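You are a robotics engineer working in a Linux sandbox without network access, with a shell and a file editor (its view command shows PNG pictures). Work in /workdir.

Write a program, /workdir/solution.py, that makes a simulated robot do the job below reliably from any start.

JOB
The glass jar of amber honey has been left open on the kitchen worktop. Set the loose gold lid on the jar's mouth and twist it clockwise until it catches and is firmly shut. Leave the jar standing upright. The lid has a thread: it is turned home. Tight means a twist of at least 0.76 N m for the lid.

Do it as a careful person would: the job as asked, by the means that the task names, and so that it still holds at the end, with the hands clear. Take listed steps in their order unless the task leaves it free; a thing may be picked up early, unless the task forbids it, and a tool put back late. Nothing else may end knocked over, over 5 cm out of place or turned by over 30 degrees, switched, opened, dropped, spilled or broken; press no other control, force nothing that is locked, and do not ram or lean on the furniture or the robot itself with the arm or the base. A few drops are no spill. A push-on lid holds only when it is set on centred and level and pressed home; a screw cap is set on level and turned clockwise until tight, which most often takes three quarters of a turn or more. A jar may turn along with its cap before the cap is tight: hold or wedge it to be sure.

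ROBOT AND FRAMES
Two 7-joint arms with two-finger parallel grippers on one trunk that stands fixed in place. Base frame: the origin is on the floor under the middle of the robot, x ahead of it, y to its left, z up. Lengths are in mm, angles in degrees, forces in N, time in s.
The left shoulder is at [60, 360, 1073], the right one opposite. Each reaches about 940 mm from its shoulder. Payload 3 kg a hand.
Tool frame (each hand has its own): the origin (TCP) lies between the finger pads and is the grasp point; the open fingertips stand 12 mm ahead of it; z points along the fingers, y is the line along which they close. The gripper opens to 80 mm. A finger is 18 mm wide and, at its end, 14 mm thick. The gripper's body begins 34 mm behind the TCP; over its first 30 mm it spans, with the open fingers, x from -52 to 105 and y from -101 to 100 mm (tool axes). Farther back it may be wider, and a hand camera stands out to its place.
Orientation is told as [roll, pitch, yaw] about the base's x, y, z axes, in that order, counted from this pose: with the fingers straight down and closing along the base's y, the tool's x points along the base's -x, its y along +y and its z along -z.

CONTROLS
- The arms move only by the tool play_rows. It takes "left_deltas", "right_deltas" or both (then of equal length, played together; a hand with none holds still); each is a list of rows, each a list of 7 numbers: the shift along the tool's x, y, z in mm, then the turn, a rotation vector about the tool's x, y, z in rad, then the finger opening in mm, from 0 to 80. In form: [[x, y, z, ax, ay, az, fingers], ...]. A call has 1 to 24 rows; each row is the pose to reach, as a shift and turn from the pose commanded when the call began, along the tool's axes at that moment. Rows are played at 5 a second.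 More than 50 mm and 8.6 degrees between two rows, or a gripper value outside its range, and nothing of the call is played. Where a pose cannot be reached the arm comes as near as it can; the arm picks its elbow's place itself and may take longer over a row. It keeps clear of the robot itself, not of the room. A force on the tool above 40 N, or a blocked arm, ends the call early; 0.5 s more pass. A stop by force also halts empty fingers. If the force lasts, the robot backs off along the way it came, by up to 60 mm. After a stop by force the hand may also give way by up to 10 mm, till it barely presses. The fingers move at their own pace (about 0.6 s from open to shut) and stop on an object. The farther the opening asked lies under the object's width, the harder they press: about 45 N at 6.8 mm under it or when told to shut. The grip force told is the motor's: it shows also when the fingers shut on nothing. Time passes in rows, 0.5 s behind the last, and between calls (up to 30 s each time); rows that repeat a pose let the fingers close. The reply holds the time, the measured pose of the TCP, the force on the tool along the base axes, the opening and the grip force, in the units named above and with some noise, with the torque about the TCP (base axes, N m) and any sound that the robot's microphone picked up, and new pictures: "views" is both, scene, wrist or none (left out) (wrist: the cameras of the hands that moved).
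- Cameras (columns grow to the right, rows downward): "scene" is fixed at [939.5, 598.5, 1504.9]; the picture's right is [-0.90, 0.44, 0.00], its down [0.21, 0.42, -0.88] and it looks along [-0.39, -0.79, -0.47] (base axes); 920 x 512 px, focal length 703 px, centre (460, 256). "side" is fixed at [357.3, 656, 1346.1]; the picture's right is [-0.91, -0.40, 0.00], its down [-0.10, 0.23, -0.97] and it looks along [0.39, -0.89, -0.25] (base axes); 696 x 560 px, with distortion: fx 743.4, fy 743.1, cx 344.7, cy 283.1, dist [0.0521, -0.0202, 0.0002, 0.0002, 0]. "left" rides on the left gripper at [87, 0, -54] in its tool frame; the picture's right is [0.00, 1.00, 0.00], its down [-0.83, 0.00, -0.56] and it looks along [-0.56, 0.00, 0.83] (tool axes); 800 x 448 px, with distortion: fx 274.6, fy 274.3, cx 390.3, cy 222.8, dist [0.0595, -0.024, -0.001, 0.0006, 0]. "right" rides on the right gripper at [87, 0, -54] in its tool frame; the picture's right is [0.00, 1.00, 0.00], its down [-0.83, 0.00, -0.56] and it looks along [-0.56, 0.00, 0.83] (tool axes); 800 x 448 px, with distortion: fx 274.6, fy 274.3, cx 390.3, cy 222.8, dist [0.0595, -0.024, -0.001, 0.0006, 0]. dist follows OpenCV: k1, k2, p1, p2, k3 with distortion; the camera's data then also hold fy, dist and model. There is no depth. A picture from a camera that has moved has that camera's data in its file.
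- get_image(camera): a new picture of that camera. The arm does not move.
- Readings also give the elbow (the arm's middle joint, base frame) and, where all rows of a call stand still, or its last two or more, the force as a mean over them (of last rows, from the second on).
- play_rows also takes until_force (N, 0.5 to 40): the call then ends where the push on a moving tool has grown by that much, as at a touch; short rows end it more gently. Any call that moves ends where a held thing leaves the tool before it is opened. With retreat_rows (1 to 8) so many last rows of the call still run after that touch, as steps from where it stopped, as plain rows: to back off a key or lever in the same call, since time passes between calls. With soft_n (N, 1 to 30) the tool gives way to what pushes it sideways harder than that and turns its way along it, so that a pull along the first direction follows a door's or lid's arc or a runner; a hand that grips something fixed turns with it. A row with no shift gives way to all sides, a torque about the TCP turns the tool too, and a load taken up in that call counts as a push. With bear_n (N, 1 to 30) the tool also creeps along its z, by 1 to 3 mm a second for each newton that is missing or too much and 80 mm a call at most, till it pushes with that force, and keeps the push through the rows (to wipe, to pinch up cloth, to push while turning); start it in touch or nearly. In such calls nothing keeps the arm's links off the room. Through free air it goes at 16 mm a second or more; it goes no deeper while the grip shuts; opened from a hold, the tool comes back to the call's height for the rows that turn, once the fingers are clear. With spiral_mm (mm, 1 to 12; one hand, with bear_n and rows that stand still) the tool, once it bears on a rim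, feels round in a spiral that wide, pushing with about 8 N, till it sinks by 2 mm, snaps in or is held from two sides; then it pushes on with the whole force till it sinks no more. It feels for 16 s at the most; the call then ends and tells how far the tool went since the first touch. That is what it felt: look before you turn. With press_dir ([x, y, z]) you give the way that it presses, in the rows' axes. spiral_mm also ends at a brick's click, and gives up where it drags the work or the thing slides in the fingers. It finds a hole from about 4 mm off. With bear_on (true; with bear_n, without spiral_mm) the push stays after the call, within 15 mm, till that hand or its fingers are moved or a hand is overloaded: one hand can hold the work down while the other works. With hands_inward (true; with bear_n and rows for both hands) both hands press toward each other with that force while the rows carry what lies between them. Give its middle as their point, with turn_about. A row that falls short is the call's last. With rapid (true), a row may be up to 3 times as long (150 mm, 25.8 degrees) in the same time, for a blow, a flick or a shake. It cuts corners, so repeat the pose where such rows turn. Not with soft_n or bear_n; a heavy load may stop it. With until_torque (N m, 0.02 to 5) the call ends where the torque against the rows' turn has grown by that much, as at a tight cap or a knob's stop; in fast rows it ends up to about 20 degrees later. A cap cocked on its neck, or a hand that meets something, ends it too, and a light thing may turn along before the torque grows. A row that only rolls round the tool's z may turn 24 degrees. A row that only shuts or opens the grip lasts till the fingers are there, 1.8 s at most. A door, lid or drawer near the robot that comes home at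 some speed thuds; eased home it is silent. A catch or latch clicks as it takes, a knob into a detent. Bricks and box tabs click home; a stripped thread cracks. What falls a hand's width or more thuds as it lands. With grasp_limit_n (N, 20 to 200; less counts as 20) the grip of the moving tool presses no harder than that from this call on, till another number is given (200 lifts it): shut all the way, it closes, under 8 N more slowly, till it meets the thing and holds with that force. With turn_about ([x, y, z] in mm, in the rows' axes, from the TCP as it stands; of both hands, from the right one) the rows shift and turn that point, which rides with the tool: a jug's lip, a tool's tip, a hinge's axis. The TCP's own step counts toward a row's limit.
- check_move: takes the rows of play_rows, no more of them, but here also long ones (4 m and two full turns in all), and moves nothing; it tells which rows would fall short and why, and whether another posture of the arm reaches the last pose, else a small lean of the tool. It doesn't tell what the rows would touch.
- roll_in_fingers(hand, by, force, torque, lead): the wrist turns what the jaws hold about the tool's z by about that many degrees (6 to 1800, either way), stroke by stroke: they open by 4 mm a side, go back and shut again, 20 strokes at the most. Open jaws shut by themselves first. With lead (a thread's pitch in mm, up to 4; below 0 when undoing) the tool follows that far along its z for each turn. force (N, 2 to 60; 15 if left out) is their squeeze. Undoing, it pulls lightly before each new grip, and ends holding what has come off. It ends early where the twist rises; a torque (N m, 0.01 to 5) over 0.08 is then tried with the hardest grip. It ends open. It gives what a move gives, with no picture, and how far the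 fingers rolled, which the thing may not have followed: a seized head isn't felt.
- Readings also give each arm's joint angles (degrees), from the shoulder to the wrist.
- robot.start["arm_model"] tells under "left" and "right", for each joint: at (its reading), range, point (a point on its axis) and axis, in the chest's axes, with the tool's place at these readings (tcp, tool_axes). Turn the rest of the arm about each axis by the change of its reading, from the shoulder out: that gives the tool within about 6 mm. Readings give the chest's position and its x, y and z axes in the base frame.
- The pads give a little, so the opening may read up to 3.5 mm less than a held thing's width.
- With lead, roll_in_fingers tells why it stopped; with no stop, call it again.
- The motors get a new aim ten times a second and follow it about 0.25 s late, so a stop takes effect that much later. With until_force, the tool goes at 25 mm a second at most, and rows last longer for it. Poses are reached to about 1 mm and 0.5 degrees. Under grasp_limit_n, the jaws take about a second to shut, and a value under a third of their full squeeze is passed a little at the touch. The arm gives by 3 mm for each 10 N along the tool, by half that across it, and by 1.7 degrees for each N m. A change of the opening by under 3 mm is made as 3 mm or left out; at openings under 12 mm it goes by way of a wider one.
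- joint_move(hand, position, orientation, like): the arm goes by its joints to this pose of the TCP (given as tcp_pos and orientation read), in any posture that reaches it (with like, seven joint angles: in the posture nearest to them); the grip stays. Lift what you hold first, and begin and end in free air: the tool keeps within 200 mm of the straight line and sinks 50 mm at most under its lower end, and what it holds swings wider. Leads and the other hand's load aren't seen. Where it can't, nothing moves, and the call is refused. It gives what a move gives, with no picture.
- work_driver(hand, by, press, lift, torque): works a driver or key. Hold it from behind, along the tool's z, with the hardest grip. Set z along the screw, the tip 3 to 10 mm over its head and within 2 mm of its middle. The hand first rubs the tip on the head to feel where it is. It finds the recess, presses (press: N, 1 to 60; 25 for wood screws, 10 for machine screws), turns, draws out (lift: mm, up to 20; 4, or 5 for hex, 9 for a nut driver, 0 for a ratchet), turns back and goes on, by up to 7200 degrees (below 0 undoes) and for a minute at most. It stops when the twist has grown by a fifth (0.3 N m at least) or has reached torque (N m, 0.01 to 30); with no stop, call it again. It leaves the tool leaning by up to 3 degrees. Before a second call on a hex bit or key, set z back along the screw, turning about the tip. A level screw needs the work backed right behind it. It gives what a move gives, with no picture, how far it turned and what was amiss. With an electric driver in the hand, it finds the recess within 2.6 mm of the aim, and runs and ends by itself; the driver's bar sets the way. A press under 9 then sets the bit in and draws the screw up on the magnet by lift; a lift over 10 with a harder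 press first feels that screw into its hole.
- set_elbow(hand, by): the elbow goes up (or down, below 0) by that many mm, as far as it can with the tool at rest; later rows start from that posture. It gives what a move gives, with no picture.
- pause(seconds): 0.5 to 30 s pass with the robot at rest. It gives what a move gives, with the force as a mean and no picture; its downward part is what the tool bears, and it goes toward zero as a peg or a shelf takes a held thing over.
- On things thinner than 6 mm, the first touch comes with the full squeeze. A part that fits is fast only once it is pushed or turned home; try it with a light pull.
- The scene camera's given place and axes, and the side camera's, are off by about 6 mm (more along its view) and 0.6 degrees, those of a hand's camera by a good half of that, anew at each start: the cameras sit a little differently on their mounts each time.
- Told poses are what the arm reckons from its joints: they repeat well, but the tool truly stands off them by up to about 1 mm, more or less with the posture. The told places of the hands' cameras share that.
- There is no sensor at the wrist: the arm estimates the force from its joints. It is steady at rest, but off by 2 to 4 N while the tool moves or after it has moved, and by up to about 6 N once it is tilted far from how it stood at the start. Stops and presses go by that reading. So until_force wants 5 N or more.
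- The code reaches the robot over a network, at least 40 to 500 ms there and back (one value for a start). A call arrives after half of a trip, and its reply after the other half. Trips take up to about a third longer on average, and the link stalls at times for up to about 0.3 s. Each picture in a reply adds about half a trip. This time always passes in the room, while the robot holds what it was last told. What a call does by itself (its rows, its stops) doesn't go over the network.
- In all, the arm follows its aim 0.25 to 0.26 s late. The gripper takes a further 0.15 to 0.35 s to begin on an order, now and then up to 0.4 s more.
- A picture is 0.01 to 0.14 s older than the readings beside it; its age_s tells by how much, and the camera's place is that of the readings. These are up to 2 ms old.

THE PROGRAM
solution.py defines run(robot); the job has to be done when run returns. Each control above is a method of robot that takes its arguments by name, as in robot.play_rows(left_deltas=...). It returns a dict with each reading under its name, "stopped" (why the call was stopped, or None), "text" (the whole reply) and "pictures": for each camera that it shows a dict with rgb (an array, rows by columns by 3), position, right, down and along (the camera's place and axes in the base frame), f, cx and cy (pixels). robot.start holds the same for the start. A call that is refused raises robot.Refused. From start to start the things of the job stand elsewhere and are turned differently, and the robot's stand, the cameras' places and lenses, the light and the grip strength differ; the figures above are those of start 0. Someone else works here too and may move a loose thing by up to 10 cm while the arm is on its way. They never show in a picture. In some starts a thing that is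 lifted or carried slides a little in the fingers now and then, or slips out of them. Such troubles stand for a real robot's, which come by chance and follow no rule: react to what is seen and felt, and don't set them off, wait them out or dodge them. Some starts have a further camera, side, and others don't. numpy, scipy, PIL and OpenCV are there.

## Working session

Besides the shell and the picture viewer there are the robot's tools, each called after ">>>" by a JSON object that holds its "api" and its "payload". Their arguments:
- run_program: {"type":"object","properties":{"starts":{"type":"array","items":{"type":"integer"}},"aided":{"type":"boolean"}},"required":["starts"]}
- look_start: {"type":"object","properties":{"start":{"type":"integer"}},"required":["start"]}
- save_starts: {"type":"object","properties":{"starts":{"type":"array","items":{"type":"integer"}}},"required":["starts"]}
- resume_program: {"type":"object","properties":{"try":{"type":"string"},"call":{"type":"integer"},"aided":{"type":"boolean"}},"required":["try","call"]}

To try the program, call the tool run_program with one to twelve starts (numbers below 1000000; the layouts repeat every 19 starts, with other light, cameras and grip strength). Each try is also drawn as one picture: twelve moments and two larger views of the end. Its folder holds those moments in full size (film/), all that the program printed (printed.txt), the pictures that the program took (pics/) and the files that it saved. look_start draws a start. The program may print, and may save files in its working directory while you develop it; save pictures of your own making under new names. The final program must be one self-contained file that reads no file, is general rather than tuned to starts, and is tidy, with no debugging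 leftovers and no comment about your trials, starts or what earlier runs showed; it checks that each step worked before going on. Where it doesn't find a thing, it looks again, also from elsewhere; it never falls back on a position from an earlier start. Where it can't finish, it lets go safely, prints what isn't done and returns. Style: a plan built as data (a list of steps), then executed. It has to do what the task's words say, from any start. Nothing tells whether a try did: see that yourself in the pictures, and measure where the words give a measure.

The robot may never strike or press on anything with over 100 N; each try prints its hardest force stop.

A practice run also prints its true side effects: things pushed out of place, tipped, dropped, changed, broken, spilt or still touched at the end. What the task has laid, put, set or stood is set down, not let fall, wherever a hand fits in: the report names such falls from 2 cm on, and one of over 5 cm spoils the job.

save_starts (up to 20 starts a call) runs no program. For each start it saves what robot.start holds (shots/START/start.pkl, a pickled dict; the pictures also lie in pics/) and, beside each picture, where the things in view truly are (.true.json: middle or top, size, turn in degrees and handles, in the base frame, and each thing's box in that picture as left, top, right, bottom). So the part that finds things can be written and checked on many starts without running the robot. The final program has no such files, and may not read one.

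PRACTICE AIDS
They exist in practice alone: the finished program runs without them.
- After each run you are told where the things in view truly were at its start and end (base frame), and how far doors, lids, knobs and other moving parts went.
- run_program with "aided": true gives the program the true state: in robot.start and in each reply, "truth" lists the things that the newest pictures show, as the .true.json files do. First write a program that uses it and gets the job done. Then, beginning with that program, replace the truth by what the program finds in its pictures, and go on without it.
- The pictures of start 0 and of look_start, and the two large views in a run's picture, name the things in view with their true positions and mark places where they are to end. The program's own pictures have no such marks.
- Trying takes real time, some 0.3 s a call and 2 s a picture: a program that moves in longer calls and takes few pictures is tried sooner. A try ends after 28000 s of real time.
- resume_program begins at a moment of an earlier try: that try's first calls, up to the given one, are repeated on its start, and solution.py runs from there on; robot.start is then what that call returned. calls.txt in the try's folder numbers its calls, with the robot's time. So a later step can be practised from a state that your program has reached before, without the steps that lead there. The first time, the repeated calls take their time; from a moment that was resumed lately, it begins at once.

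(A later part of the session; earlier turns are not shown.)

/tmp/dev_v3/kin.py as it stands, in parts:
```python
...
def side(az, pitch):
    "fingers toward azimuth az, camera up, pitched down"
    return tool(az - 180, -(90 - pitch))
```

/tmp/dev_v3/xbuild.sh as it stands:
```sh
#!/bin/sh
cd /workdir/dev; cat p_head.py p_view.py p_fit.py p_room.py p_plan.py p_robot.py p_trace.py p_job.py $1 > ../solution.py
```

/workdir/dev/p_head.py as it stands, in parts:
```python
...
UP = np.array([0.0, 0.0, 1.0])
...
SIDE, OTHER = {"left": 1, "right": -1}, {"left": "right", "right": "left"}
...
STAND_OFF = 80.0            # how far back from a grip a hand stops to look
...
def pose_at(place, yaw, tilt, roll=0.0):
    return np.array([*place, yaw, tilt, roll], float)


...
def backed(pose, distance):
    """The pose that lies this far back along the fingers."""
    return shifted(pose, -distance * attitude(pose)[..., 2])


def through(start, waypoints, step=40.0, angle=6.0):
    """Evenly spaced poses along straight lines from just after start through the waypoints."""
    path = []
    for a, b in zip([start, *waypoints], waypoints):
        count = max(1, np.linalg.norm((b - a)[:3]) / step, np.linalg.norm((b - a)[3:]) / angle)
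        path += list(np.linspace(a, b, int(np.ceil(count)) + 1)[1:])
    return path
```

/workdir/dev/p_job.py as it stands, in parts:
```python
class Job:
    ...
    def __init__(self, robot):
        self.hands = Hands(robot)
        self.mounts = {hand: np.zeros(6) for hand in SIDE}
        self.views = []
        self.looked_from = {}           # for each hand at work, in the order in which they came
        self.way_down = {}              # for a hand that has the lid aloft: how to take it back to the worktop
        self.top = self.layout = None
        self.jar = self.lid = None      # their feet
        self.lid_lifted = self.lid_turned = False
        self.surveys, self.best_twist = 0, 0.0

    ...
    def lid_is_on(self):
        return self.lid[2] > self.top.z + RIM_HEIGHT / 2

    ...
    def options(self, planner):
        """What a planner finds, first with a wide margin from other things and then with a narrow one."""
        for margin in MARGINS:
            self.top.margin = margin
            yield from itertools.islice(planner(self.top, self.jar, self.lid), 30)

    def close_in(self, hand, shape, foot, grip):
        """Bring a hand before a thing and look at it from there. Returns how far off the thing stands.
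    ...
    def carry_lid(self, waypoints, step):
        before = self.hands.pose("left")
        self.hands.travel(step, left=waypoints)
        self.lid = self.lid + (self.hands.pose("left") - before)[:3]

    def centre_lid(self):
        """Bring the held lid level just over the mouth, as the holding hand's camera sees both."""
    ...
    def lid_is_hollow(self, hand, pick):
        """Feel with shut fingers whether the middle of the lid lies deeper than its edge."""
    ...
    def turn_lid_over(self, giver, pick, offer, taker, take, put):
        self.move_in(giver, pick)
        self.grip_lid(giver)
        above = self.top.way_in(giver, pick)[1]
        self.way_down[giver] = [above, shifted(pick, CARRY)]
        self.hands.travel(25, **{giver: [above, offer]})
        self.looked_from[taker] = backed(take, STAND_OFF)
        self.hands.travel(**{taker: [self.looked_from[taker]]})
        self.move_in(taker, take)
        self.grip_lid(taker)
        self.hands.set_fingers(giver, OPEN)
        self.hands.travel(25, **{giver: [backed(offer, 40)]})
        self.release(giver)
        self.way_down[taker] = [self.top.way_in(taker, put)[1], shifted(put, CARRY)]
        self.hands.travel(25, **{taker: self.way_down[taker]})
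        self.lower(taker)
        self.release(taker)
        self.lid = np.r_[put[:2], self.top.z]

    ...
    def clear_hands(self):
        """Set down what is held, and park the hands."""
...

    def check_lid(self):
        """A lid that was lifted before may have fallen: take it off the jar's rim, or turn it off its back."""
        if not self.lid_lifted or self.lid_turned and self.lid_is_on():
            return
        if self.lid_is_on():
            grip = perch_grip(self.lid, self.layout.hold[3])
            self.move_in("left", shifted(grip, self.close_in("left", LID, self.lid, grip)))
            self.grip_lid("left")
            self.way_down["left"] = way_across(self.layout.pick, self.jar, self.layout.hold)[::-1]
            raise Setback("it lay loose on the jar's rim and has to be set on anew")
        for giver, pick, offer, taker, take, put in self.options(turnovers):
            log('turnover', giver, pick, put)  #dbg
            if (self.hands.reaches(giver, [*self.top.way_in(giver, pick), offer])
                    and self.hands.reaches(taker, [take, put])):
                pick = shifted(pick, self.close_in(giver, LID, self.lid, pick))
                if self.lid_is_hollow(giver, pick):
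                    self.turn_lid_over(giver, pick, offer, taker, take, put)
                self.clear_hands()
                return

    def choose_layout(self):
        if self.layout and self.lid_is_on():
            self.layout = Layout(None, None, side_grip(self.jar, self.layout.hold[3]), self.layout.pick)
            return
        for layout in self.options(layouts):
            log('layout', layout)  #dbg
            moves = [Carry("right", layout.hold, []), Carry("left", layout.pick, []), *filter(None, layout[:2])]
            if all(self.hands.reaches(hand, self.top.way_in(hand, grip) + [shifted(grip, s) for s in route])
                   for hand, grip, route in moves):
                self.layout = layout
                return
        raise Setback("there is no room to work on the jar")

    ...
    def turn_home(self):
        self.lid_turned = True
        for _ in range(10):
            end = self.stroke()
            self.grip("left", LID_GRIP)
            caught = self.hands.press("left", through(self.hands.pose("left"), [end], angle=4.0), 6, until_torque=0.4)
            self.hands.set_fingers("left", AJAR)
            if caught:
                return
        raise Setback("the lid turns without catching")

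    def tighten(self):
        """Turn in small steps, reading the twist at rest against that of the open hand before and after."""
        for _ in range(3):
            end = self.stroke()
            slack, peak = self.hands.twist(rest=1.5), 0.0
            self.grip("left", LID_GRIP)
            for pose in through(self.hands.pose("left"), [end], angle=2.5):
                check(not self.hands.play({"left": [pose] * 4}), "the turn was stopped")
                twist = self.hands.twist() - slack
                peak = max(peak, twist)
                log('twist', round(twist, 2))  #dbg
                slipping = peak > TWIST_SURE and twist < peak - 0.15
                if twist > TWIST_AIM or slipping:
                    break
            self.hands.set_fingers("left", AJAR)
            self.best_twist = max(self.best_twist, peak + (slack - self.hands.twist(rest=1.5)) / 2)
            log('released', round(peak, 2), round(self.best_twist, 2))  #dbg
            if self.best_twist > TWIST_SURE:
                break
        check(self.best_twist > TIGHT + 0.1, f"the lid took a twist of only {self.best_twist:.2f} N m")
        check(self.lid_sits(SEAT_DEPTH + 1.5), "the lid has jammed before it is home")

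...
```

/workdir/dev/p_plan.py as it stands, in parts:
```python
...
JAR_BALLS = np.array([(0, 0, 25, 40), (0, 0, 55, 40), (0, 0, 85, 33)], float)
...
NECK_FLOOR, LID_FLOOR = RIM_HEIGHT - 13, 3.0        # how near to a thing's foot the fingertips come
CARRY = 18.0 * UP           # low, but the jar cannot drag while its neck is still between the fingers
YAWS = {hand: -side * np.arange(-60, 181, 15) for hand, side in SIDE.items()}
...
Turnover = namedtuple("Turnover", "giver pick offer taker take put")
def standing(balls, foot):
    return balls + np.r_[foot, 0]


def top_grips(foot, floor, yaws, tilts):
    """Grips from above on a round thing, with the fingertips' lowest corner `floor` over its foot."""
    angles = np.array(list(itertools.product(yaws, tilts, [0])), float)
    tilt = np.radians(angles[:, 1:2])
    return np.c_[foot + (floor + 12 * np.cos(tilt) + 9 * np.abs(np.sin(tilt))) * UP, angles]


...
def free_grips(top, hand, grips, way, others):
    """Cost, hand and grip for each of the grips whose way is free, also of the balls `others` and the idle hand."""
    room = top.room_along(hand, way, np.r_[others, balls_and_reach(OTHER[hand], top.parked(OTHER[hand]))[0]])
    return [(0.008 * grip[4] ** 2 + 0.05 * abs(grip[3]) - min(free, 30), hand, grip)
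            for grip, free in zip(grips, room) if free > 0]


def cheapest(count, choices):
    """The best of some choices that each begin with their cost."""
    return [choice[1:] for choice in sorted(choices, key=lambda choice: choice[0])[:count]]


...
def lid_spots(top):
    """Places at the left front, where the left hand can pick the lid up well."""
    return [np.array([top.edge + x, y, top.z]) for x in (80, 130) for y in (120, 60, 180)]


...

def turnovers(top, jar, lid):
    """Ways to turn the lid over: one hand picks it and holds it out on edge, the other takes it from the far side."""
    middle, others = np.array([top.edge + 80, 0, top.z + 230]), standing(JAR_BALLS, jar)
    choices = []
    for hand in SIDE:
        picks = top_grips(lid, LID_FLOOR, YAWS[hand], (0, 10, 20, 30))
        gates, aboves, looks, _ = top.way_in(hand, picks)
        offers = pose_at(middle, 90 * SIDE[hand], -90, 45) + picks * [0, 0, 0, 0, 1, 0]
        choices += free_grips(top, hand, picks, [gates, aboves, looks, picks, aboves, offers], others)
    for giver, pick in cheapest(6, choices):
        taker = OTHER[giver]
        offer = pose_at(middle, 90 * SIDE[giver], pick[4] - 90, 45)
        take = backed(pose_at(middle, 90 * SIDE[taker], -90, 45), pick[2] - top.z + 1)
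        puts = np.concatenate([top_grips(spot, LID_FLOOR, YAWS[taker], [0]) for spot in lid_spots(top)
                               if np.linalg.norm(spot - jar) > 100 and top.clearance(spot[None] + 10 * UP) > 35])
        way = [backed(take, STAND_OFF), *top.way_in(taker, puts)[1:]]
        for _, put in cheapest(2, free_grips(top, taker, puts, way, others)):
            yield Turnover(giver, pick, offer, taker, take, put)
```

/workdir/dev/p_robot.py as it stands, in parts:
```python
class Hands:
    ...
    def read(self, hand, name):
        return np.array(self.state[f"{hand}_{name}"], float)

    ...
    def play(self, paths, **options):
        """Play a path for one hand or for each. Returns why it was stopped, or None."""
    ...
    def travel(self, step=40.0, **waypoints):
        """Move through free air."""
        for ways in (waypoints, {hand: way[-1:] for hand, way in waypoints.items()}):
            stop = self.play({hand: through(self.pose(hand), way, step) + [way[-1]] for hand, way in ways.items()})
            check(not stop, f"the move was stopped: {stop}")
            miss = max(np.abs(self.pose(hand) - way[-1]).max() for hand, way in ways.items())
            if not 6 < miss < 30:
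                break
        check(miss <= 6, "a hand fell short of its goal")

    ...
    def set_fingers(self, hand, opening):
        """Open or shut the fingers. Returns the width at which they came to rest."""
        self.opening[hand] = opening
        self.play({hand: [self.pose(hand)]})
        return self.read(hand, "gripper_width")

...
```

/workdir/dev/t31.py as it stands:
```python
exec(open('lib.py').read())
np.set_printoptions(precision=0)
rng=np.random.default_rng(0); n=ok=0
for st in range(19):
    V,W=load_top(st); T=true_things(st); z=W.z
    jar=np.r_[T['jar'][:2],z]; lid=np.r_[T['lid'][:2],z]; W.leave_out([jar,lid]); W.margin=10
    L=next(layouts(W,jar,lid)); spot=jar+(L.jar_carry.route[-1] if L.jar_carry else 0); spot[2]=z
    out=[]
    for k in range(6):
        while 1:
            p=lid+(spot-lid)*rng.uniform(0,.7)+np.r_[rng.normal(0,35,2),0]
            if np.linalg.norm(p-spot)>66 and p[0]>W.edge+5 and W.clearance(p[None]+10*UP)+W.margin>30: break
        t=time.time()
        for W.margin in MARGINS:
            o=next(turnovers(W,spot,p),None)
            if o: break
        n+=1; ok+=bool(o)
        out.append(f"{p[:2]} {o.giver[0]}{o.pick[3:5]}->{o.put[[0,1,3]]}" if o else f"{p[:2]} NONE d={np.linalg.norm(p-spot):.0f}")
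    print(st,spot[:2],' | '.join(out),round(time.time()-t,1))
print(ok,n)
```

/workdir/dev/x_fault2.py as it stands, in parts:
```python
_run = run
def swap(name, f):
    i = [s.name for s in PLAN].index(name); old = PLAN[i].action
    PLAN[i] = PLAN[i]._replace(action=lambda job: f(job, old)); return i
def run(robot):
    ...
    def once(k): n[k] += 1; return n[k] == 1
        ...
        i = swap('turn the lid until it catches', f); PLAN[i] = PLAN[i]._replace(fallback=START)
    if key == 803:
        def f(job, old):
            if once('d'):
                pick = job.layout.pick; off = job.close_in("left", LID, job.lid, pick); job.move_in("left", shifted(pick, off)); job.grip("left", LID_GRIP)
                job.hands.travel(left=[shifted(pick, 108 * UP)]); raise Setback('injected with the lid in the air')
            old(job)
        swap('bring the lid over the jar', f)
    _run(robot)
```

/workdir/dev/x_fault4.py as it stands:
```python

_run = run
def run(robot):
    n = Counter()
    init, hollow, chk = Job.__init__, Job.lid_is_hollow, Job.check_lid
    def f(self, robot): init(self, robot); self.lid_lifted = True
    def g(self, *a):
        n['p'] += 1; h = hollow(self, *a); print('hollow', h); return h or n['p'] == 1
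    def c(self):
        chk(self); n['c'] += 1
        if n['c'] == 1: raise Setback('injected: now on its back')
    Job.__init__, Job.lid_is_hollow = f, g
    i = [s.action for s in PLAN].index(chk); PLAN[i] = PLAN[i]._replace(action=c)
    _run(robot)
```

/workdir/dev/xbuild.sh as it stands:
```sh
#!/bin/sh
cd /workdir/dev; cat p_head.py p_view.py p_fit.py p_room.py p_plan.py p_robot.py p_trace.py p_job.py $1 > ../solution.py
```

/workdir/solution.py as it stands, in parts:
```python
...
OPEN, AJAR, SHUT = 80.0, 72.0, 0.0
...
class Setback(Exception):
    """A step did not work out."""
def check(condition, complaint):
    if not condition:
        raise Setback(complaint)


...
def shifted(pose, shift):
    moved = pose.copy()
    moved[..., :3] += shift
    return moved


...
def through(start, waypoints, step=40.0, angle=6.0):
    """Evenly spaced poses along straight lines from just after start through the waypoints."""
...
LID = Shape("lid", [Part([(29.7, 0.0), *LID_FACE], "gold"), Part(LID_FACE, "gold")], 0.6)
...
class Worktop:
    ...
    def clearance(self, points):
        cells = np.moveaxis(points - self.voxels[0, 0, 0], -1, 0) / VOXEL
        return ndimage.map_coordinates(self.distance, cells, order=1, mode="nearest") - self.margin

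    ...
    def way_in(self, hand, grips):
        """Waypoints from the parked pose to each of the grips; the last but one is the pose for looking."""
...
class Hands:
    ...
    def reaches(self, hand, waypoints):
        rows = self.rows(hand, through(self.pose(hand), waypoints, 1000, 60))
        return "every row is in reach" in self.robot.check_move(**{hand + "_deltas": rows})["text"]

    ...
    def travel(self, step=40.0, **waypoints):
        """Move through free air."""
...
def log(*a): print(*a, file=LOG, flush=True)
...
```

```bash
cd /workdir/dev; python3 - <<'EOF'
def sub(f,a,b):
    s=open(f).read(); assert s.count(a)==1,(f,a,s.count(a)); open(f,'w').write(s.replace(a,b))
sub('p_robot.py','if not 6 < miss < 30:','if not 2.5 < miss < 30:')
sub('p_job.py','''            for pose in through(self.hands.pose("left"), [end], angle=2.5):
                check(not self.hands.play({"left": [pose] * 4}), "the turn was stopped")
''','''            for yaw in np.arange(self.hands.pose("left")[3] - 2.5, end[3], -2.5):
                pose = self.hands.pose("left")
                pose[3] = yaw
                check(not self.hands.play({"left": [pose] * 4}), "the turn was stopped")
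''')
s=open('x_fault2.py').read()
s=s.replace('''    _run(robot)''','''    if key in (799, 755, 757):
        def f(job, old):
            if once('r'):
                job.centre_lid(); job.carry_lid([shifted(job.hands.pose('left'), {799: [7, 0, -2], 755: [0, 8, -2], 757: [-5, -5, -2]}[key])], 4)
                job.hands.set_fingers('left', OPEN); raise Setback('injected: let go on the rim')
            old(job)
        swap('set the lid on the mouth', f)
    _run(robot)''')
open('x_fault2.py','w').write(s)
EOF
./xbuild.sh x_fault2.py; python3 -m py_compile ../solution.py
```

```text
(no output)
```

>>> {"api": "run_program", "payload": {"starts": [2,0,10,1,5,12,7,8,3], "aided": true}}

```text
start 2: the program ran to its end; ended at 330 s after 159 calls; force stops 0; side effects: honey/cap on the floor; picture: runs/032_start2/film.png
truly, at the start (base frame, mm): honey jar middle [799.0, -131.0, 958.0], turned -152.0 degrees; lid middle [838.0, 180.0, 1111.0], turned -100.0 degrees; shelf stable milk carton middle [838.0, 180.0, 1011.0], turned -100.0 degrees; lid middle [730.0, 71.0, 917.0], turned 90.0 degrees
truly, at the end (base frame, mm): honey jar middle [644.0, -70.0, 958.0], turned -154.0 degrees; lid middle [838.0, 180.0, 1111.0], turned -100.0 degrees; shelf stable milk carton middle [838.0, 180.0, 1011.0], turned -100.0 degrees; tumbler middle [950.0, -299.0, 956.0], turned 90.0 degrees
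truly, parts that move: kettle lid turns from 0 (shut) to 82 (open) degrees: -0 at the start, -0 to -0 on the way, -0 at the end; kettle switch turns from 0 (shut) to 14 (open) degrees: 0 at the start, 0 to 0 on the way, 0 at the end
Could not set the lid on the mouth: injected: let go on the rim.
Could not find the jar and the lid: the lid is not to be seen.
Could not find the jar and the lid: the lid is not to be seen.
Could not find the jar and the lid: the lid is not to be seen.
Could not find the jar and the lid: the lid is not to be seen.
Could not find the jar and the lid: the lid is not to be seen.
Could not find the jar and the lid: the lid is not to be seen.
Not done: find the jar and the lid; see that the lid lies right side up on the worktop; choose where to work; bring the lid within reach of the left hand; bring the jar within reach of both hands; hold the jar; bring the lid over the jar; set the lid on the mouth; see that the lid sits level; turn the lid until it catches; tighten the lid; let go of the jar; see that the shut jar stands.

start 0: the program ran to its end; ended at 937 s after 595 calls; force stops 0; side effects: none; picture: runs/032_start0/film.png
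truly, at the start (base frame, mm): honey jar middle [755.0, -74.0, 958.0], turned 10.0 degrees; lid middle [888.0, 230.0, 1111.0], turned -100.0 degrees; shelf stable milk carton middle [888.0, 230.0, 1011.0], turned -100.0 degrees; lid middle [822.0, 40.0, 917.0], turned 90.0 degrees
truly, at the end (base frame, mm): honey jar middle [697.0, -72.0, 958.0], turned 10.0 degrees; lid middle [888.0, 230.0, 1111.0], turned -100.0 degrees; shelf stable milk carton middle [888.0, 230.0, 1011.0], turned -100.0 degrees; lid middle [678.0, 53.0, 917.0], turned -47.0 degrees
truly, parts that move: kettle lid turns from 0 (shut) to 82 (open) degrees: -0 at the start, -0 to -0 on the way, -0 at the end; kettle switch turns from 0 (shut) to 14 (open) degrees: 0 at the start, 0 to 0 on the way, 0 at the end; kitchen unit cupboard door turns from 0 (shut) to 94 (open) degrees: 0 at the start, 0 to 0 on the way, 0 at the end
Could not set the lid on the mouth: injected: let go on the rim.
Could not set the lid on the mouth: the lid stays on the rim.
Could not set the lid on the mouth: the lid stays on the rim.
Could not set the lid on the mouth: the lid stays on the rim.
Could not set the lid on the mouth: the lid stays on the rim.
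Could not set the lid on the mouth: the lid stays on the rim.
Not done: set the lid on the mouth; see that the lid sits level; turn the lid until it catches; tighten the lid; let go of the jar; see that the shut jar stands.

start 10: the program ran to its end; ended at 381 s after 177 calls; force stops 0; side effects: none; picture: runs/032_start10/film.png
truly, at the start (base frame, mm): honey jar middle [757.0, -52.0, 958.0], turned 19.0 degrees; lid middle [838.0, 230.0, 1111.0], turned -100.0 degrees; shelf stable milk carton middle [838.0, 230.0, 1011.0], turned -100.0 degrees; lid middle [786.0, 40.0, 917.0], turned 90.0 degrees
truly, at the end (base frame, mm): honey jar middle [645.0, -70.0, 958.0], turned 16.0 degrees; lid middle [638.0, -75.0, 1009.0], turned 20.0 degrees; lid middle [838.0, 230.0, 1111.0], turned -100.0 degrees; shelf stable milk carton middle [838.0, 230.0, 1011.0], turned -100.0 degrees; wall cupboard light button middle [933.0, 400.0, 1406.0], slid to -0.0 (shut 0.0, open 2.0)
truly, parts that move: wall cupboard light button slides from 0 (shut) to 2 (open) mm: -0 at the start, -0 to -0 on the way, -0 at the end; kettle lid turns from 0 (shut) to 82 (open) degrees: -0 at the start, -0 to -0 on the way, -0 at the end; kettle switch turns from 0 (shut) to 14 (open) degrees: 0 at the start, 0 to 0 on the way, 0 at the end
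Could not set the lid on the mouth: injected: let go on the rim.
Could not see that the lid lies right side up on the worktop: the lid is not where it should be.
Could not see that the lid lies right side up on the worktop: the lid is not where it should be.
Could not see that the lid lies right side up on the worktop: the lid is not where it should be.
Could not see that the lid lies right side up on the worktop: the lid is not where it should be.
Could not see that the lid lies right side up on the worktop: the lid is not where it should be.
Could not see that the lid lies right side up on the worktop: the lid is not where it should be.
Not done: see that the lid lies right side up on the worktop; choose where to work; bring the lid within reach of the left hand; bring the jar within reach of both hands; hold the jar; bring the lid over the jar; set the lid on the mouth; see that the lid sits level; turn the lid until it catches; tighten the lid; let go of the jar; see that the shut jar stands.

start 1: the program ran to its end; ended at 266 s after 146 calls; force stops 0; side effects: none; picture: runs/032_start1/film.png
truly, at the start (base frame, mm): honey jar middle [726.0, -59.0, 958.0], turned -179.0 degrees; lid middle [838.0, 230.0, 1111.0], turned -100.0 degrees; shelf stable milk carton middle [838.0, 230.0, 1011.0], turned -100.0 degrees; lid middle [730.0, 106.0, 917.0], turned 90.0 degrees; kettle lid middle [1029.0, 65.0, 1125.0], turned to -0.0 degrees (shut 0.0, open 82.0); kettle switch middle [931.0, 12.0, 948.0], turned to 0.0 degrees (shut 0.0, open 14.0)
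truly, at the end (base frame, mm): honey jar middle [727.0, -57.0, 958.0], turned 169.0 degrees; lid middle [838.0, 230.0, 1111.0], turned -100.0 degrees; lid middle [727.0, -57.0, 1003.0], turned 128.0 degrees; shelf stable milk carton middle [838.0, 230.0, 1011.0], turned -100.0 degrees; tumbler middle [950.0, -264.0, 956.0], turned 90.0 degrees
truly, parts that move: kettle lid turns from 0 (shut) to 82 (open) degrees: -0 at the start, -0 to -0 on the way, -0 at the end; kettle switch turns from 0 (shut) to 14 (open) degrees: 0 at the start, 0 to 0 on the way, 0 at the end
Could not see that the shut jar stands: injected.
The jar stands upright, and its lid is shut with a twist of 1.35 N m.

start 5: the program ran to its end; ended at 317 s after 158 calls; force stops 0; side effects: none; picture: runs/032_start5/film.png
truly, at the start (base frame, mm): honey jar middle [600.0, -65.0, 958.0], turned 179.0 degrees; lid middle [738.0, 230.0, 1111.0], turned -100.0 degrees; wall cupboard light button middle [833.0, 400.0, 1406.0], slid to -0.0 (shut 0.0, open 2.0); shelf stable milk carton middle [738.0, 230.0, 1011.0], turned -100.0 degrees; tumbler middle [719.0, -330.0, 956.0], turned 90.0 degrees; lid middle [847.0, -270.0, 1030.0], turned -80.0 degrees; lid middle [499.0, 40.0, 917.0], turned 90.0 degrees; kettle lid middle [928.0, 65.0, 1125.0], turned to -0.0 degrees (shut 0.0, open 82.0); cocoa tin middle [847.0, -270.0, 973.0], turned -80.0 degrees
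truly, at the end (base frame, mm): honey jar middle [603.0, -65.0, 958.0], turned 178.0 degrees; lid middle [738.0, 230.0, 1111.0], turned -100.0 degrees; lid middle [603.0, -65.0, 1003.0], turned -176.0 degrees; shelf stable milk carton middle [738.0, 230.0, 1011.0], turned -100.0 degrees; tumbler middle [719.0, -330.0, 956.0], turned 90.0 degrees; lid middle [847.0, -270.0, 1030.0], turned -80.0 degrees; cocoa tin middle [847.0, -270.0, 973.0], turned -80.0 degrees
truly, parts that move: wall cupboard light button slides from 0 (shut) to 2 (open) mm: -0 at the start, -0 to -0 on the way, -0 at the end; kettle lid turns from 0 (shut) to 82 (open) degrees: -0 at the start, -0 to -0 on the way, -0 at the end; kettle switch turns from 0 (shut) to 14 (open) degrees: 0 at the start, 0 to 0 on the way, 0 at the end; kitchen unit cupboard door turns from 0 (shut) to 94 (open) degrees: 0 at the start, 0 to 0 on the way, 0 at the end
Could not set the lid on the mouth: injected.
Could not see that the lid lies right side up on the worktop: it lay loose on the jar's rim and has to be set on anew.
The jar stands upright, and its lid is shut with a twist of 1.37 N m.

start 12: the program ran to its end; ended at 921 s after 468 calls; force stops 0; side effects: none; picture: runs/032_start12/film.png
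truly, at the start (base frame, mm): honey jar middle [843.0, -86.0, 958.0], turned 28.0 degrees; lid middle [888.0, 230.0, 1111.0], turned -100.0 degrees; shelf stable milk carton middle [888.0, 230.0, 1011.0], turned -100.0 degrees; lid middle [849.0, 40.0, 917.0], turned 90.0 degrees
truly, at the end (base frame, mm): honey jar middle [701.0, -70.0, 958.0], turned 27.0 degrees; lid middle [888.0, 230.0, 1111.0], turned -100.0 degrees; shelf stable milk carton middle [888.0, 230.0, 1011.0], turned -100.0 degrees; lid middle [796.0, 24.0, 917.0], turned -51.0 degrees
truly, parts that move: kettle lid turns from 0 (shut) to 82 (open) degrees: -0 at the start, -0 to -0 on the way, -0 at the end; kettle switch turns from 0 (shut) to 14 (open) degrees: 0 at the start, 0 to 0 on the way, 0 at the end; kitchen unit cupboard door turns from 0 (shut) to 94 (open) degrees: 0 at the start, 0 to 0 on the way, 0 at the end
Could not set the lid on the mouth: injected.
Could not set the lid on the mouth: the lid stays on the rim.
Could not set the lid on the mouth: the lid stays on the rim.
Could not set the lid on the mouth: the lid stays on the rim.
Could not set the lid on the mouth: the lid stays on the rim.
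Could not set the lid on the mouth: the lid stays on the rim.
Not done: set the lid on the mouth; see that the lid sits level; turn the lid until it catches; tighten the lid; let go of the jar; see that the shut jar stands.

start 7: the program ran to its end; ended at 418 s after 190 calls; force stops 0; side effects: none; picture: runs/032_start7/film.png
truly, at the start (base frame, mm): honey jar middle [705.0, -181.0, 958.0], turned -12.0 degrees; lid middle [838.0, 230.0, 1111.0], turned -100.0 degrees; shelf stable milk carton middle [838.0, 230.0, 1011.0], turned -100.0 degrees; lid middle [768.0, 40.0, 917.0], turned 90.0 degrees
truly, at the end (base frame, mm): honey jar middle [645.0, -68.0, 958.0], turned -16.0 degrees; lid middle [645.0, -68.0, 1003.0], turned 121.0 degrees; lid middle [838.0, 230.0, 1111.0], turned -100.0 degrees; shelf stable milk carton middle [838.0, 230.0, 1011.0], turned -100.0 degrees
truly, parts that move: kettle lid turns from 0 (shut) to 82 (open) degrees: -0 at the start, -0 to -0 on the way, -0 at the end; kettle switch turns from 0 (shut) to 14 (open) degrees: 0 at the start, 0 to 0 on the way, 0 at the end; kitchen unit cupboard door turns from 0 (shut) to 94 (open) degrees: 0 at the start, 0 to 0 on the way, 0 at the end
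Could not set the lid on the mouth: the lid stays on the rim.
The jar stands upright, and its lid is shut with a twist of 1.19 N m.

start 8: the program ran to its end; ended at 339 s after 175 calls; force stops 0; side effects: none; picture: runs/032_start8/film.png
truly, at the start (base frame, mm): honey jar middle [791.0, 65.0, 958.0], turned 39.0 degrees; lid middle [788.0, 230.0, 1111.0], turned -100.0 degrees; lid middle [570.0, 40.0, 917.0], turned 90.0 degrees; shelf stable milk carton middle [788.0, 230.0, 1011.0], turned -100.0 degrees; tumbler middle [790.0, -330.0, 956.0], turned 90.0 degrees
truly, at the end (base frame, mm): honey jar middle [626.0, -67.0, 958.0], turned 38.0 degrees; lid middle [626.0, -67.0, 1003.0], turned -167.0 degrees; lid middle [788.0, 230.0, 1111.0], turned -100.0 degrees; shelf stable milk carton middle [788.0, 230.0, 1011.0], turned -100.0 degrees; tumbler middle [790.0, -330.0, 956.0], turned 90.0 degrees; lid middle [918.0, -270.0, 1030.0], turned -80.0 degrees
truly, parts that move: kettle lid turns from 0 (shut) to 82 (open) degrees: -0 at the start, -0 to -0 on the way, -0 at the end; kettle switch turns from 0 (shut) to 14 (open) degrees: 0 at the start, 0 to 0 on the way, 0 at the end; kitchen unit cupboard door turns from 0 (shut) to 94 (open) degrees: 0 at the start, 0 to 0 on the way, 0 at the end
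Could not turn the lid until it catches: injected.
Could not see that the lid lies right side up on the worktop: it lay loose on the jar's rim and has to be set on anew.
The jar stands upright, and its lid is shut with a twist of 1.19 N m.

start 3: the program ran to its end; ended at 277 s after 128 calls; force stops 0; side effects: none; picture: runs/032_start3/film.png
truly, at the start (base frame, mm): honey jar middle [803.0, 113.0, 958.0], turned -7.0 degrees; lid middle [788.0, 230.0, 1111.0], turned -100.0 degrees; shelf stable milk carton middle [788.0, 230.0, 1011.0], turned -100.0 degrees; lid middle [680.0, 140.0, 917.0], turned 90.0 degrees
truly, at the end (base frame, mm): honey jar middle [649.0, -42.0, 958.0], turned -9.0 degrees; lid middle [788.0, 230.0, 1111.0], turned -100.0 degrees; lid middle [649.0, -42.0, 1003.0], turned 120.0 degrees; shelf stable milk carton middle [788.0, 230.0, 1011.0], turned -100.0 degrees
truly, parts that move: kettle lid turns from 0 (shut) to 82 (open) degrees: -0 at the start, -0 to -0 on the way, -0 at the end; kettle switch turns from 0 (shut) to 14 (open) degrees: 0 at the start, 0 to 0 on the way, 0 at the end
Could not bring the lid over the jar: injected with the lid in the air.
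The jar stands upright, and its lid is shut with a twist of 1.14 N m.
```

```bash
cd /workdir/runs; for s in 0 12 10; do echo "#### $s"; grep -E "SEE find|Could|turnover|probe|^layout|TEXT" 032_start$s/trace.txt | cut -c1-200 | head -16; done; grep -A8 "== see that the lid lies" 032_start10/trace.txt | sed -n '10,20p' | cut -c1-200
```

```text
#### 0
  SEE find jar [754.6 -73.9 911.2] sure 0.7 err [-0.4  0.1  1.2] tilt 0 yaw 10.0 jaryaw 10.0 axis [0. 0.] rel 
  SEE find lid [822.3  37.9 911.2] sure 0.89 err [ 0.3 -2.1  1.2] tilt 0 yaw 90.0 jaryaw 10.0 axis [0. 0.] rel 
layout Layout(lid_carry=None, jar_carry=Carry(hand='right', grip=array([ 754.6,  -73.9, 1007.5,    0. ,   10. ,    0. ]), route=[array([ 0.,  0., 18.]), array([-30.8,   1.9,  18. ]), array([-61.6,   3
Could not set the lid on the mouth: injected: let go on the rim
  SEE find jar [693.9 -70.8 910.3] sure 0.71 err [-0.1  0.2  0.3] tilt 0 yaw 10.0 jaryaw 10.0 axis [0. 0.] rel 
  SEE find lid [682.1  34.2 910.3] sure 0.91 err [0.1 0.2 0.3] tilt 180 yaw -46.0 jaryaw 10.0 axis [0. 0.] rel 
turnover right [682.1  34.2 926.7 -45.   10.    0. ] [705.   60.  925.3  60.    0.    0. ]
   TEXT ['left hand would fall short: row 2, 3, 4 (row 2: the arm is stretched; short by 68.0 mm and 51.0 degrees; another posture of the arm reaches the last pose)']
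turnover right [682.1  34.2 926.7 -45.   10.    0. ] [705.  180.  925.3  60.    0.    0. ]
   TEXT ['left hand would fall short: row 2, 3, 4 (row 2: the arm is stretched; short by 68.0 mm and 51.0 degrees; another posture of the arm reaches the last pose)']
turnover right [682.1  34.2 925.3 -45.    0.    0. ] [705.   60.  925.3  60.    0.    0. ]
   TEXT ['left hand would fall short: row 2, 3, 4 (row 2: the arm is stretched; short by 68.0 mm and 51.0 degrees; another posture of the arm reaches the last pose)']
turnover right [682.1  34.2 925.3 -45.    0.    0. ] [705.  180.  925.3  60.    0.    0. ]
   TEXT ['left hand would fall short: row 2, 3, 4 (row 2: the arm is stretched; short by 68.0 mm and 51.0 degrees; another posture of the arm reaches the last pose)']
turnover right [682.1  34.2 926.7 -60.   10.    0. ] [705.   60.  925.3  60.    0.    0. ]
   TEXT ['left hand would fall short: row 2, 3, 4 (row 2: the arm is stretched; short by 68.0 mm and 51.0 degrees; another posture of the arm reaches the last pose)']
#### 12
  SEE find jar [844.  -86.5 909.7] sure 0.58 err [ 1.  -0.5 -0.3] tilt 0 yaw 28.0 jaryaw 28.0 axis [0. 0.] rel 
  SEE find lid [849.   38.  909.7] sure 0.9 err [-0.  -2.  -0.3] tilt 0 yaw 90.0 jaryaw 28.0 axis [0. 0.] rel 
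layout Layout(lid_carry=None, jar_carry=Carry(hand='right', grip=array([ 844. ,  -86.5, 1007.6,    0. ,   30. ,    0. ]), route=[array([ 0.,  0., 18.]), array([-74.5,   8.2,  18. ]), array([-149. ,   
Could not set the lid on the mouth: injected
  SEE find jar [696.2 -69.1 909.9] sure 0.69 err [ 0.2 -0.1 -0.1] tilt 0 yaw 28.0 jaryaw 28.0 axis [0. 0.] rel 
  SEE find lid [790.9  13.2 909.9] sure 0.92 err [ 0.9  0.2 -0.1] tilt 180 yaw -54.0 jaryaw 28.0 axis [0. 0.] rel 
turnover right [790.9  13.2 927.3   0.   20.    0. ] [705.   60.  924.9  60.    0.    0. ]
   TEXT ['left hand would fall short: row 2, 3, 4 (row 2: the arm is stretched; short by 67.0 mm and 51.0 degrees; another posture of the arm reaches the last pose)']
turnover right [790.9  13.2 927.3   0.   20.    0. ] [705.  120.  924.9  60.    0.    0. ]
   TEXT ['left hand would fall short: row 2, 3, 4 (row 2: the arm is stretched; short by 67.0 mm and 51.0 degrees; another posture of the arm reaches the last pose)']
layout Layout(lid_carry=None, jar_carry=None, hold=array([695.8, -74.1, 960.6, -95. , -82. ,   0. ]), pick=array([790.9,  13.2, 927.4, -75. ,  22. ,   0. ]))
   TEXT ['the left tool went since the first touch: [2.8, 4.9, 0.0]']
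   TEXT ['the left tool went since the first touch: [3.3, 4.7, 0.0]']
Could not set the lid on the mouth: the lid stays on the rim
  SEE find jar [696.5 -69.5 910.1] sure 0.67 err [ 0.5 -0.5  0.1] tilt 0 yaw 28.0 jaryaw 28.0 axis [0. 0.] rel 
  SEE find lid [794.9  15.9 910.1] sure 0.94 err [ 0.9 -0.1  0.1] tilt 180 yaw -52.0 jaryaw 28.0 axis [0. 0.] rel 
#### 10
  SEE find jar [758.1 -52.4 909.4] sure 0.61 err [ 1.1 -0.4 -0.6] tilt 0 yaw 19.0 jaryaw 19.0 axis [0. 0.] rel 
  SEE find lid [787.4  37.7 909.4] sure 0.91 err [ 1.4 -2.3 -0.6] tilt 0 yaw 90.0 jaryaw 19.0 axis [0. 0.] rel 
layout Layout(lid_carry=None, jar_carry=Carry(hand='right', grip=array([ 758.1,  -52.4, 1005.8,    0. ,   10. ,    0. ]), route=[array([ 0.,  0., 18.]), array([-56.5,  -8.8,  18. ]), array([-113.1,  -
Could not set the lid on the mouth: injected: let go on the rim
  SEE find jar [645.1 -70.4 909.1] sure 0.52 err [ 0.1 -0.4 -0.9] tilt 0 yaw 16.0 jaryaw 16.0 axis [0. 0.] rel 
  SEE find lid [640.  -74.7 996.5] sure 0.72 err [2.  0.3 8.5] tilt 21 yaw 20.0 jaryaw 16.0 axis [-3.2 -2.5] rel 
Could not see that the lid lies right side up on the worktop: the lid is not where it should be
  SEE find jar [644.9 -70.4 909.3] sure 0.54 err [-0.1 -0.4 -0.7] tilt 0 yaw 16.0 jaryaw 16.0 axis [0. 0.] rel 
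  SEE find lid [640.8 -74.5 996.6] sure 0.76 err [2.8 0.5 8.6] tilt 21 yaw 20.0 jaryaw 16.0 axis [-4.5 -2.2] rel 
Could not see that the lid lies right side up on the worktop: the lid is not where it should be
  SEE find jar [644.8 -70.3 909.5] sure 0.54 err [-0.2 -0.3 -0.5] tilt 0 yaw 16.0 jaryaw 16.0 axis [0. 0.] rel 
  SEE find lid [639.4 -75.6 997.2] sure 0.72 err [ 1.4 -0.6  9.2] tilt 21 yaw 20.0 jaryaw 16.0 axis [-1.1 -3.1] rel 
Could not see that the lid lies right side up on the worktop: the lid is not where it should be
  SEE find jar [644.9 -70.4 909.5] sure 0.53 err [-0.1 -0.4 -0.5] tilt 0 yaw 16.0 jaryaw 16.0 axis [0. 0.] rel 
  SEE find lid [640.2 -74.5 997.6] sure 0.77 err [2.2 0.5 9.6] tilt 21 yaw 20.0 jaryaw 16.0 axis [-3.4 -3.5] rel 
Could not see that the lid lies right side up on the worktop: the lid is not where it should be
--
== see that the lid lies right side up on the worktop
   155.2 left  [ 634.9  -45.6 1088.5  -80.    22.1    0. ] err [ 0.1 -0.4  0.3  0.   0.1  0. ] F [-1.5  1.2  0.7] Tz 0.29 -0.05 w 79.6 0.1 E [ 219  271 1344] J [ 26  19   6  95  18  52 -57] 
  SEE see lid [644.2 -75.9 996.5] sure 0.46 err [ 6.2 -0.9  8.5] tilt 21 yaw 20.0 jaryaw 16.0 axis [0. 0.] rel [-0.9 -5.5 87.4]
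Could not see that the lid lies right side up on the worktop: the lid is not where it should be
== take the hands clear
   156.4 left  [ 634.9  -45.4 1088.6  -80.    22.1    0. ] err [0.  0.2 0.1 0.  0.  0. ] F [-1.5  1.3  0.8] Tz 0.3 -0.04 w 79.6 0.1 E [ 219  271 1344] J [ 26  19   6  95  18  52 -57] 
   160.7 left  [ 574.8  250.1 1179.   -25.1   20.3    0.1] err [-0.2  0.1 -0.1 -0.1  0.3  0.1] F [-0.3 -2.6  0.9] Tz 0.29 0.01 w 79.6 0.0 E [  44  357 1399] J [  7 -17   4 128   8  50 -18] 
== survey the worktop
   163.1 left  [ 500.2  168.9 1250.6    0.2    9.9    0.1] err [ 0.2 -1.1  0.6  0.2 -0.1  0.1] F [ 0.3  0.6 -0.6] Tz 0.15 0.15 w 79.6 0.2 E [  20  340 1397] J [  5 -21  16 116   2  75  21] 
--
```

```bash
cd /workdir/dev; python3 - <<'EOF'
def sub(f,a,b):
    s=open(f).read(); assert s.count(a)==1,(f,a,s.count(a)); open(f,'w').write(s.replace(a,b))
sub('p_head.py','''def through(start''','''def hanging(pose):
    """The pose with the same place and yaw and the fingers straight down."""
    return pose * [1, 1, 1, 1, 0, 0]


def through(start''')
s=open('p_plan.py').read()
s=s[:s.index('def turnovers')]+'''def turnovers(top, jar, lid):
    """Ways to turn the lid over: one hand picks it and holds it out on edge, the other takes it from the far side."""
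    middle, others = np.array([min(top.edge + 90, 690), 0, top.z + 230]), standing(JAR_BALLS, jar)
    meeting = {hand: pose_at(middle, 90 * side, -90, 45) for hand, side in SIDE.items()}
    choices = []
    for hand in SIDE:
        picks = top_grips(lid, LID_FLOOR, YAWS[hand], (0, 10, 20, 30))
        way = top.way_in(hand, picks)
        choices += free_grips(top, hand, picks, way + [way[1], hanging(meeting[hand]), meeting[hand]], others)
    for giver, pick in cheapest(6, choices):
        taker = OTHER[giver]
        offer, take = meeting[giver] + [0, 0, 0, 0, pick[4], 0], backed(meeting[taker], pick[2] - top.z + 1)
        puts = np.concatenate([top_grips(spot, LID_FLOOR, YAWS[taker], [0]) for spot in lid_spots(top)
                               if np.linalg.norm(spot - jar) > 100 and top.clearance(spot[None] + 10 * UP) > 35])
        way = [backed(take, STAND_OFF), hanging(take), *top.way_in(taker, puts)[1:]]
        for _, put in cheapest(2, free_grips(top, taker, puts, way, others)):
            yield Turnover(giver, pick, offer, taker, take, put)
'''
open('p_plan.py','w').write(s)
sub('p_job.py','''        self.way_down[giver] = [above, shifted(pick, CARRY)]
        self.hands.travel(25, **{giver: [above, offer]})
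        self.looked_from[taker] = backed(take, STAND_OFF)
        self.hands.travel(**{taker: [self.looked_from[taker]]})
''','''        self.way_down[giver] = [hanging(offer), above, shifted(pick, CARRY)]
        self.hands.travel(25, **{giver: [above, hanging(offer), offer]})
        self.looked_from[taker] = backed(take, 40)
        self.hands.travel(**{taker: [hanging(backed(take, 200)), backed(take, STAND_OFF), backed(take, 40)]})
''')
sub('p_job.py','''        self.way_down[taker] = [self.top.way_in(taker, put)[1], shifted(put, CARRY)]
''','''        self.way_down[taker] = [hanging(take), self.top.way_in(taker, put)[1], shifted(put, CARRY)]
''')
sub('p_job.py','''        self.hands.travel(25, **{giver: [backed(offer, 40)]})
''','''        self.hands.travel(**{giver: [backed(offer, STAND_OFF), hanging(backed(offer, 200))]})
''')
s=open('p_job.py').read()
a=s.index('    def check_lid'); b=s.index('    def choose_layout')
s=s[:a]+'''    def check_lid(self):
        """A lid that was lifted before may have fallen onto its back: then turn it over."""
        if not self.lid_lifted or self.lid_is_on():
            return
        for giver, pick, offer, taker, take, put in self.options(turnovers):
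            log('turnover', giver, pick, put)  #dbg
            if (self.hands.reaches(giver, [*self.top.way_in(giver, pick), hanging(offer), offer])
                    and self.hands.reaches(taker, [hanging(take), take, hanging(take), put])):
                pick = shifted(pick, self.close_in(giver, LID, self.lid, pick))
                if self.lid_is_hollow(giver, pick):
                    self.turn_lid_over(giver, pick, offer, taker, take, put)
                self.clear_hands()
                return

'''+s[b:]
s=s.replace('self.lid_lifted = self.lid_turned = False','self.lid_lifted = False').replace('        self.lid_turned = True\n','')
open('p_job.py','w').write(s)
sub('p_job.py','see that the lid lies right side up on the worktop','see that the lid lies right side up')
EOF
python3 t31.py | tail -20 | cut -c1-330; ./xbuild.sh x_fault4.py; python3 -m py_compile ../solution.py
```

```text
0 [695. -70.] [761.  13.] r[15. 10.]->[705. 120.   0.] | [802.  51.] NONE d=162 | [801. -31.] r[60. 20.]->[705. 120.   0.] | [787.  15.] r[75. 20.]->[705. 120.   0.] | [832.  12.] NONE d=160 | [788.  43.] NONE d=146 0.8
1 [726. -59.] [732.   9.] l[-75.  30.]->[655.  60. -15.] | [721.  21.] l[-75.  30.]->[655.  60. -15.] | [735.  35.] l[-60.  20.]->[655.  60. -15.] | [724.  77.] l[45.  0.]->[655.  60. -15.] | [685. 118.] l[0. 0.]->[655.  60. -15.] | [756.  47.] l[-75.  10.]->[655.  60. -15.] 0.1
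2 [645. -70.] [728.  52.] l[15. 10.]->[655.  60. -45.] | [771.  75.] l[15. 20.]->[655.  60. -45.] | [716.  70.] l[0. 0.]->[655.  60. -45.] | [724.  53.] l[15. 10.]->[655.  60. -45.] | [665.  92.] l[15.  0.]->[655.  60. -45.] | [707.   5.] l[-105.   20.]->[655.  60. -45.] 0.1
3 [651. -40.] [722. 137.] l[30. 30.]->[601. 120.   0.] | [680. 151.] l[ 0. 10.]->[601. 120.   0.] | [649. 148.] l[0. 0.]->[601. 120.   0.] | [637.  47.] l[-60.  30.]->[601. 120.   0.] | [735.  51.] l[ 0. 10.]->[601. 120.   0.] | [688.  71.] l[-75.   0.]->[601. 120.   0.] 0.1
4 [705. -70.] [670.  43.] l[-30.  10.]->[655.  60. -15.] | [743.  24.] l[-75.  20.]->[655.  60. -15.] | [708.   2.] l[-75.  30.]->[655.  60. -15.] | [708.  57.] l[-60.   0.]->[655.  60. -15.] | [654.  50.] l[-30.   0.]->[655.  60. -15.] | [674. -10.] l[-45.  30.]->[655.  60. -15.] 0.1
5 [600. -65.] [497.  46.] l[0. 0.]->[557. 120.   0.] | [538.  21.] l[-15.  10.]->[557. 120.   0.] | [533.  76.] l[-15.   0.]->[557. 120.   0.] | [511.  -5.] l[ 0. 10.]->[557. 120.   0.] | [512.  40.] l[-15.   0.]->[557. 120.   0.] | [502. -37.] l[ 0. 20.]->[557. 120.   0.] 0.1
6 [643. -70.] [725.  31.] l[-90.  10.]->[653.  60. -45.] | [728.  17.] l[-90.  20.]->[653.  60. -45.] | [614.  15.] l[-60.  30.]->[653.  60. -45.] | [736.   4.] l[-90.  20.]->[653.  60. -45.] | [739. -17.] l[-90.  30.]->[653.  60. -45.] | [715.  -3.] l[-105.   20.]->[653.  60. -45.] 0.1
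7 [645. -70.] [690. -15.] l[-105.   30.]->[655.  60. -45.] | [704. -30.] l[-105.   10.]->[655.  60. -45.] | [647.  25.] l[-60.  20.]->[655.  60. -45.] | [692. -23.] l[-120.   30.]->[655.  60. -45.] | [796.  46.] l[-15.  20.]->[655.  60. -45.] | [754.  58.] l[ 0. 20.]->[655.  60. -45.] 0.1
8 [625. -70.] [568.  -7.] l[-30.  30.]->[605.  60. -45.] | [569.  12.] l[-30.  20.]->[605.  60. -45.] | [575.  45.] l[-30.   0.]->[605.  60. -45.] | [566.  36.] l[-30.   0.]->[605.  60. -45.] | [556. -31.] l[-15.  30.]->[605.  60. -45.] | [540.  -6.] l[ 0. 10.]->[605.  60. -45.] 0.1
9 [695. -70.] [669. 114.] NONE d=186 | [693.  -3.] r[-60.  20.]->[705. 120.   0.] | [771.  32.] NONE d=127 | [651.  25.] r[-30.   0.]->[705. 120.   0.] | [717.  51.] NONE d=123 | [ 651. -143.] r[15. 10.]->[705. 120.   0.] 0.1
10 [645. -70.] [751. -35.] r[60. 10.]->[655. 120.   0.] | [679.  31.] l[-75.  10.]->[655.  60. -45.] | [735. 100.] l[ 0. 10.]->[655.  60. -45.] | [737. -60.] r[45.  0.]->[655. 120.   0.] | [738. -44.] r[-30.   0.]->[655. 120.   0.] | [678.  61.] l[30.  0.]->[655.  60. -45.] 0.1
11 [705. -70.] [707.  31.] l[45.  0.]->[655.  60. -15.] | [723.  96.] r[45. 20.]->[655. 120.   0.] | [812.  49.] l[15. 30.]->[655.  60. -15.] | [676.  33.] r[-45.  10.]->[655. 120.   0.] | [722.  30.] l[-60.   0.]->[655.  60. -15.] | [771.  76.] l[15. 10.]->[655.  60. -15.] 0.1
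12 [695. -70.] [810.  -1.] r[60. 20.]->[705. 120.   0.] | [843.  -5.] NONE d=162 | [775.  29.] NONE d=127 | [736.  17.] NONE d=96 | [742.   7.] NONE d=90 | [797. -49.] NONE d=104 0.2
13 [653. -70.] [711.  49.] l[15.  0.]->[603.  60. -30.] | [533.   8.] l[0. 0.]->[603.  60. -30.] | [692.  67.] l[30. 10.]->[603.  60. -30.] | [719.  30.] l[-75.  10.]->[603.  60. -30.] | [677.   8.] l[-75.  20.]->[603.  60. -30.] | [635.  36.] l[-45.  10.]->[603.  60. -30.] 0.1
14 [605. -70.] [558.  41.] l[-30.   0.]->[555. 120.   0.] | [576.  10.] l[-60.  30.]->[555. 120.   0.] | [513.  -2.] l[ 0. 10.]->[555. 120.   0.] | [632.  19.] l[-75.  20.]->[555. 120.   0.] | [525.  22.] l[-15.   0.]->[555. 120.   0.] | [588.  89.] l[-30.   0.]->[555. 120.   0.] 0.1
15 [705. -70.] [661.  59.] l[-30.   0.]->[655.  60. -15.] | [685.  48.] l[-45.   0.]->[655.  60. -15.] | [713.  66.] l[45.  0.]->[655.  60. -15.] | [755. -25.] NONE d=67 | [761.  61.] l[15. 10.]->[655.  60. -15.] | [692.  65.] l[-45.   0.]->[655.  60. -15.] 0.1
16 [705. -70.] [691.  63.] l[-45.   0.]->[655.  60. -15.] | [707.  91.] l[30.  0.]->[655.  60. -15.] | [688.  93.] l[-15.   0.]->[655.  60. -15.] | [740.  24.] l[-75.  20.]->[655.  60. -15.] | [684.  22.] l[-45.  20.]->[655.  60. -15.] | [730.  59.] l[-90.  10.]->[655.  60. -15.] 0.1
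17 [695. -70.] [808. -11.] r[60. 20.]->[705. 120.   0.] | [853.  88.] NONE d=224 | [759. -21.] NONE d=80 | [861. -24.] r[60. 30.]->[705. 120.   0.] | [731.  17.] NONE d=94 | [787. -49.] NONE d=94 0.2
18 [575. -70.] [560.  10.] l[-60.  30.]->[555. 120.   0.] | [521.  54.] l[-30.   0.]->[555. 120.   0.] | [536.  40.] l[-30.  10.]->[555. 120.   0.] | [542.  60.] l[-30.   0.]->[555. 120.   0.] | [507.  -5.] l[-15.  20.]->[555. 120.   0.] | [505.  91.] l[0. 0.]->[555. 120.   0.] 0.1
98 114
```

```bash
cd /workdir/dev; python3 - <<'EOF'
s=open('p_plan.py').read()
s=s[:s.index('def turnovers')]+'''def turnovers(top, jar, lid):
    """Ways to turn the lid over: one hand picks it and holds it out on edge, the other takes it from the far side."""
    middle, others = np.array([min(top.edge + 90, 690), 0, top.z + 230]), standing(JAR_BALLS, jar)
    meeting = {hand: pose_at(middle, 90 * side, -90, 45) for hand, side in SIDE.items()}
    spots = [spot for spot in lid_spots(top)
             if np.linalg.norm(spot - jar) > 100 and top.clearance(spot[None] + 10 * UP) > 35]
    for giver, taker in OTHER.items():
        picks = top_grips(lid, LID_FLOOR, YAWS[giver], (0, 10, 20, 30))
        way = top.way_in(giver, picks)
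        way += [way[1], hanging(meeting[giver]), meeting[giver]]
        for _, pick in cheapest(3, free_grips(top, giver, picks, way, others)):
            offer, take = meeting[giver] + [0, 0, 0, 0, pick[4], 0], backed(meeting[taker], pick[2] - top.z + 1)
            puts = np.concatenate([top_grips(spot, LID_FLOOR, YAWS[taker], [0]) for spot in spots])
            way = [backed(take, STAND_OFF), hanging(take), *top.way_in(taker, puts)[1:]]
            for _, put in cheapest(2, free_grips(top, taker, puts, way, others)):
                yield Turnover(giver, pick, offer, taker, take, put)
'''
open('p_plan.py','w').write(s)
EOF
python3 t31.py | grep -E "NONE|^[0-9]+ [0-9]+$" | cut -c1-330; ./xbuild.sh x_fault4.py; python3 -m py_compile ../solution.py
```

```text
12 [695. -70.] [810.  -1.] r[60. 20.]->[705. 120.   0.] | [843.  -5.] NONE d=162 | [775.  29.] r[15. 20.]->[705. 120.   0.] | [736.  17.] NONE d=96 | [742.   7.] NONE d=90 | [797. -49.] NONE d=104 0.1
15 [705. -70.] [661.  59.] l[-30.   0.]->[655.  60. -15.] | [685.  48.] l[-45.   0.]->[655.  60. -15.] | [713.  66.] l[45.  0.]->[655.  60. -15.] | [755. -25.] NONE d=67 | [761.  61.] l[15. 10.]->[655.  60. -15.] | [692.  65.] l[-45.   0.]->[655.  60. -15.] 0.1
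17 [695. -70.] [808. -11.] r[60. 20.]->[705. 120.   0.] | [853.  88.] NONE d=224 | [759. -21.] NONE d=80 | [861. -24.] r[60. 30.]->[705. 120.   0.] | [731.  17.] r[30. 10.]->[705. 120.   0.] | [787. -49.] NONE d=94 0.2
106 114
```

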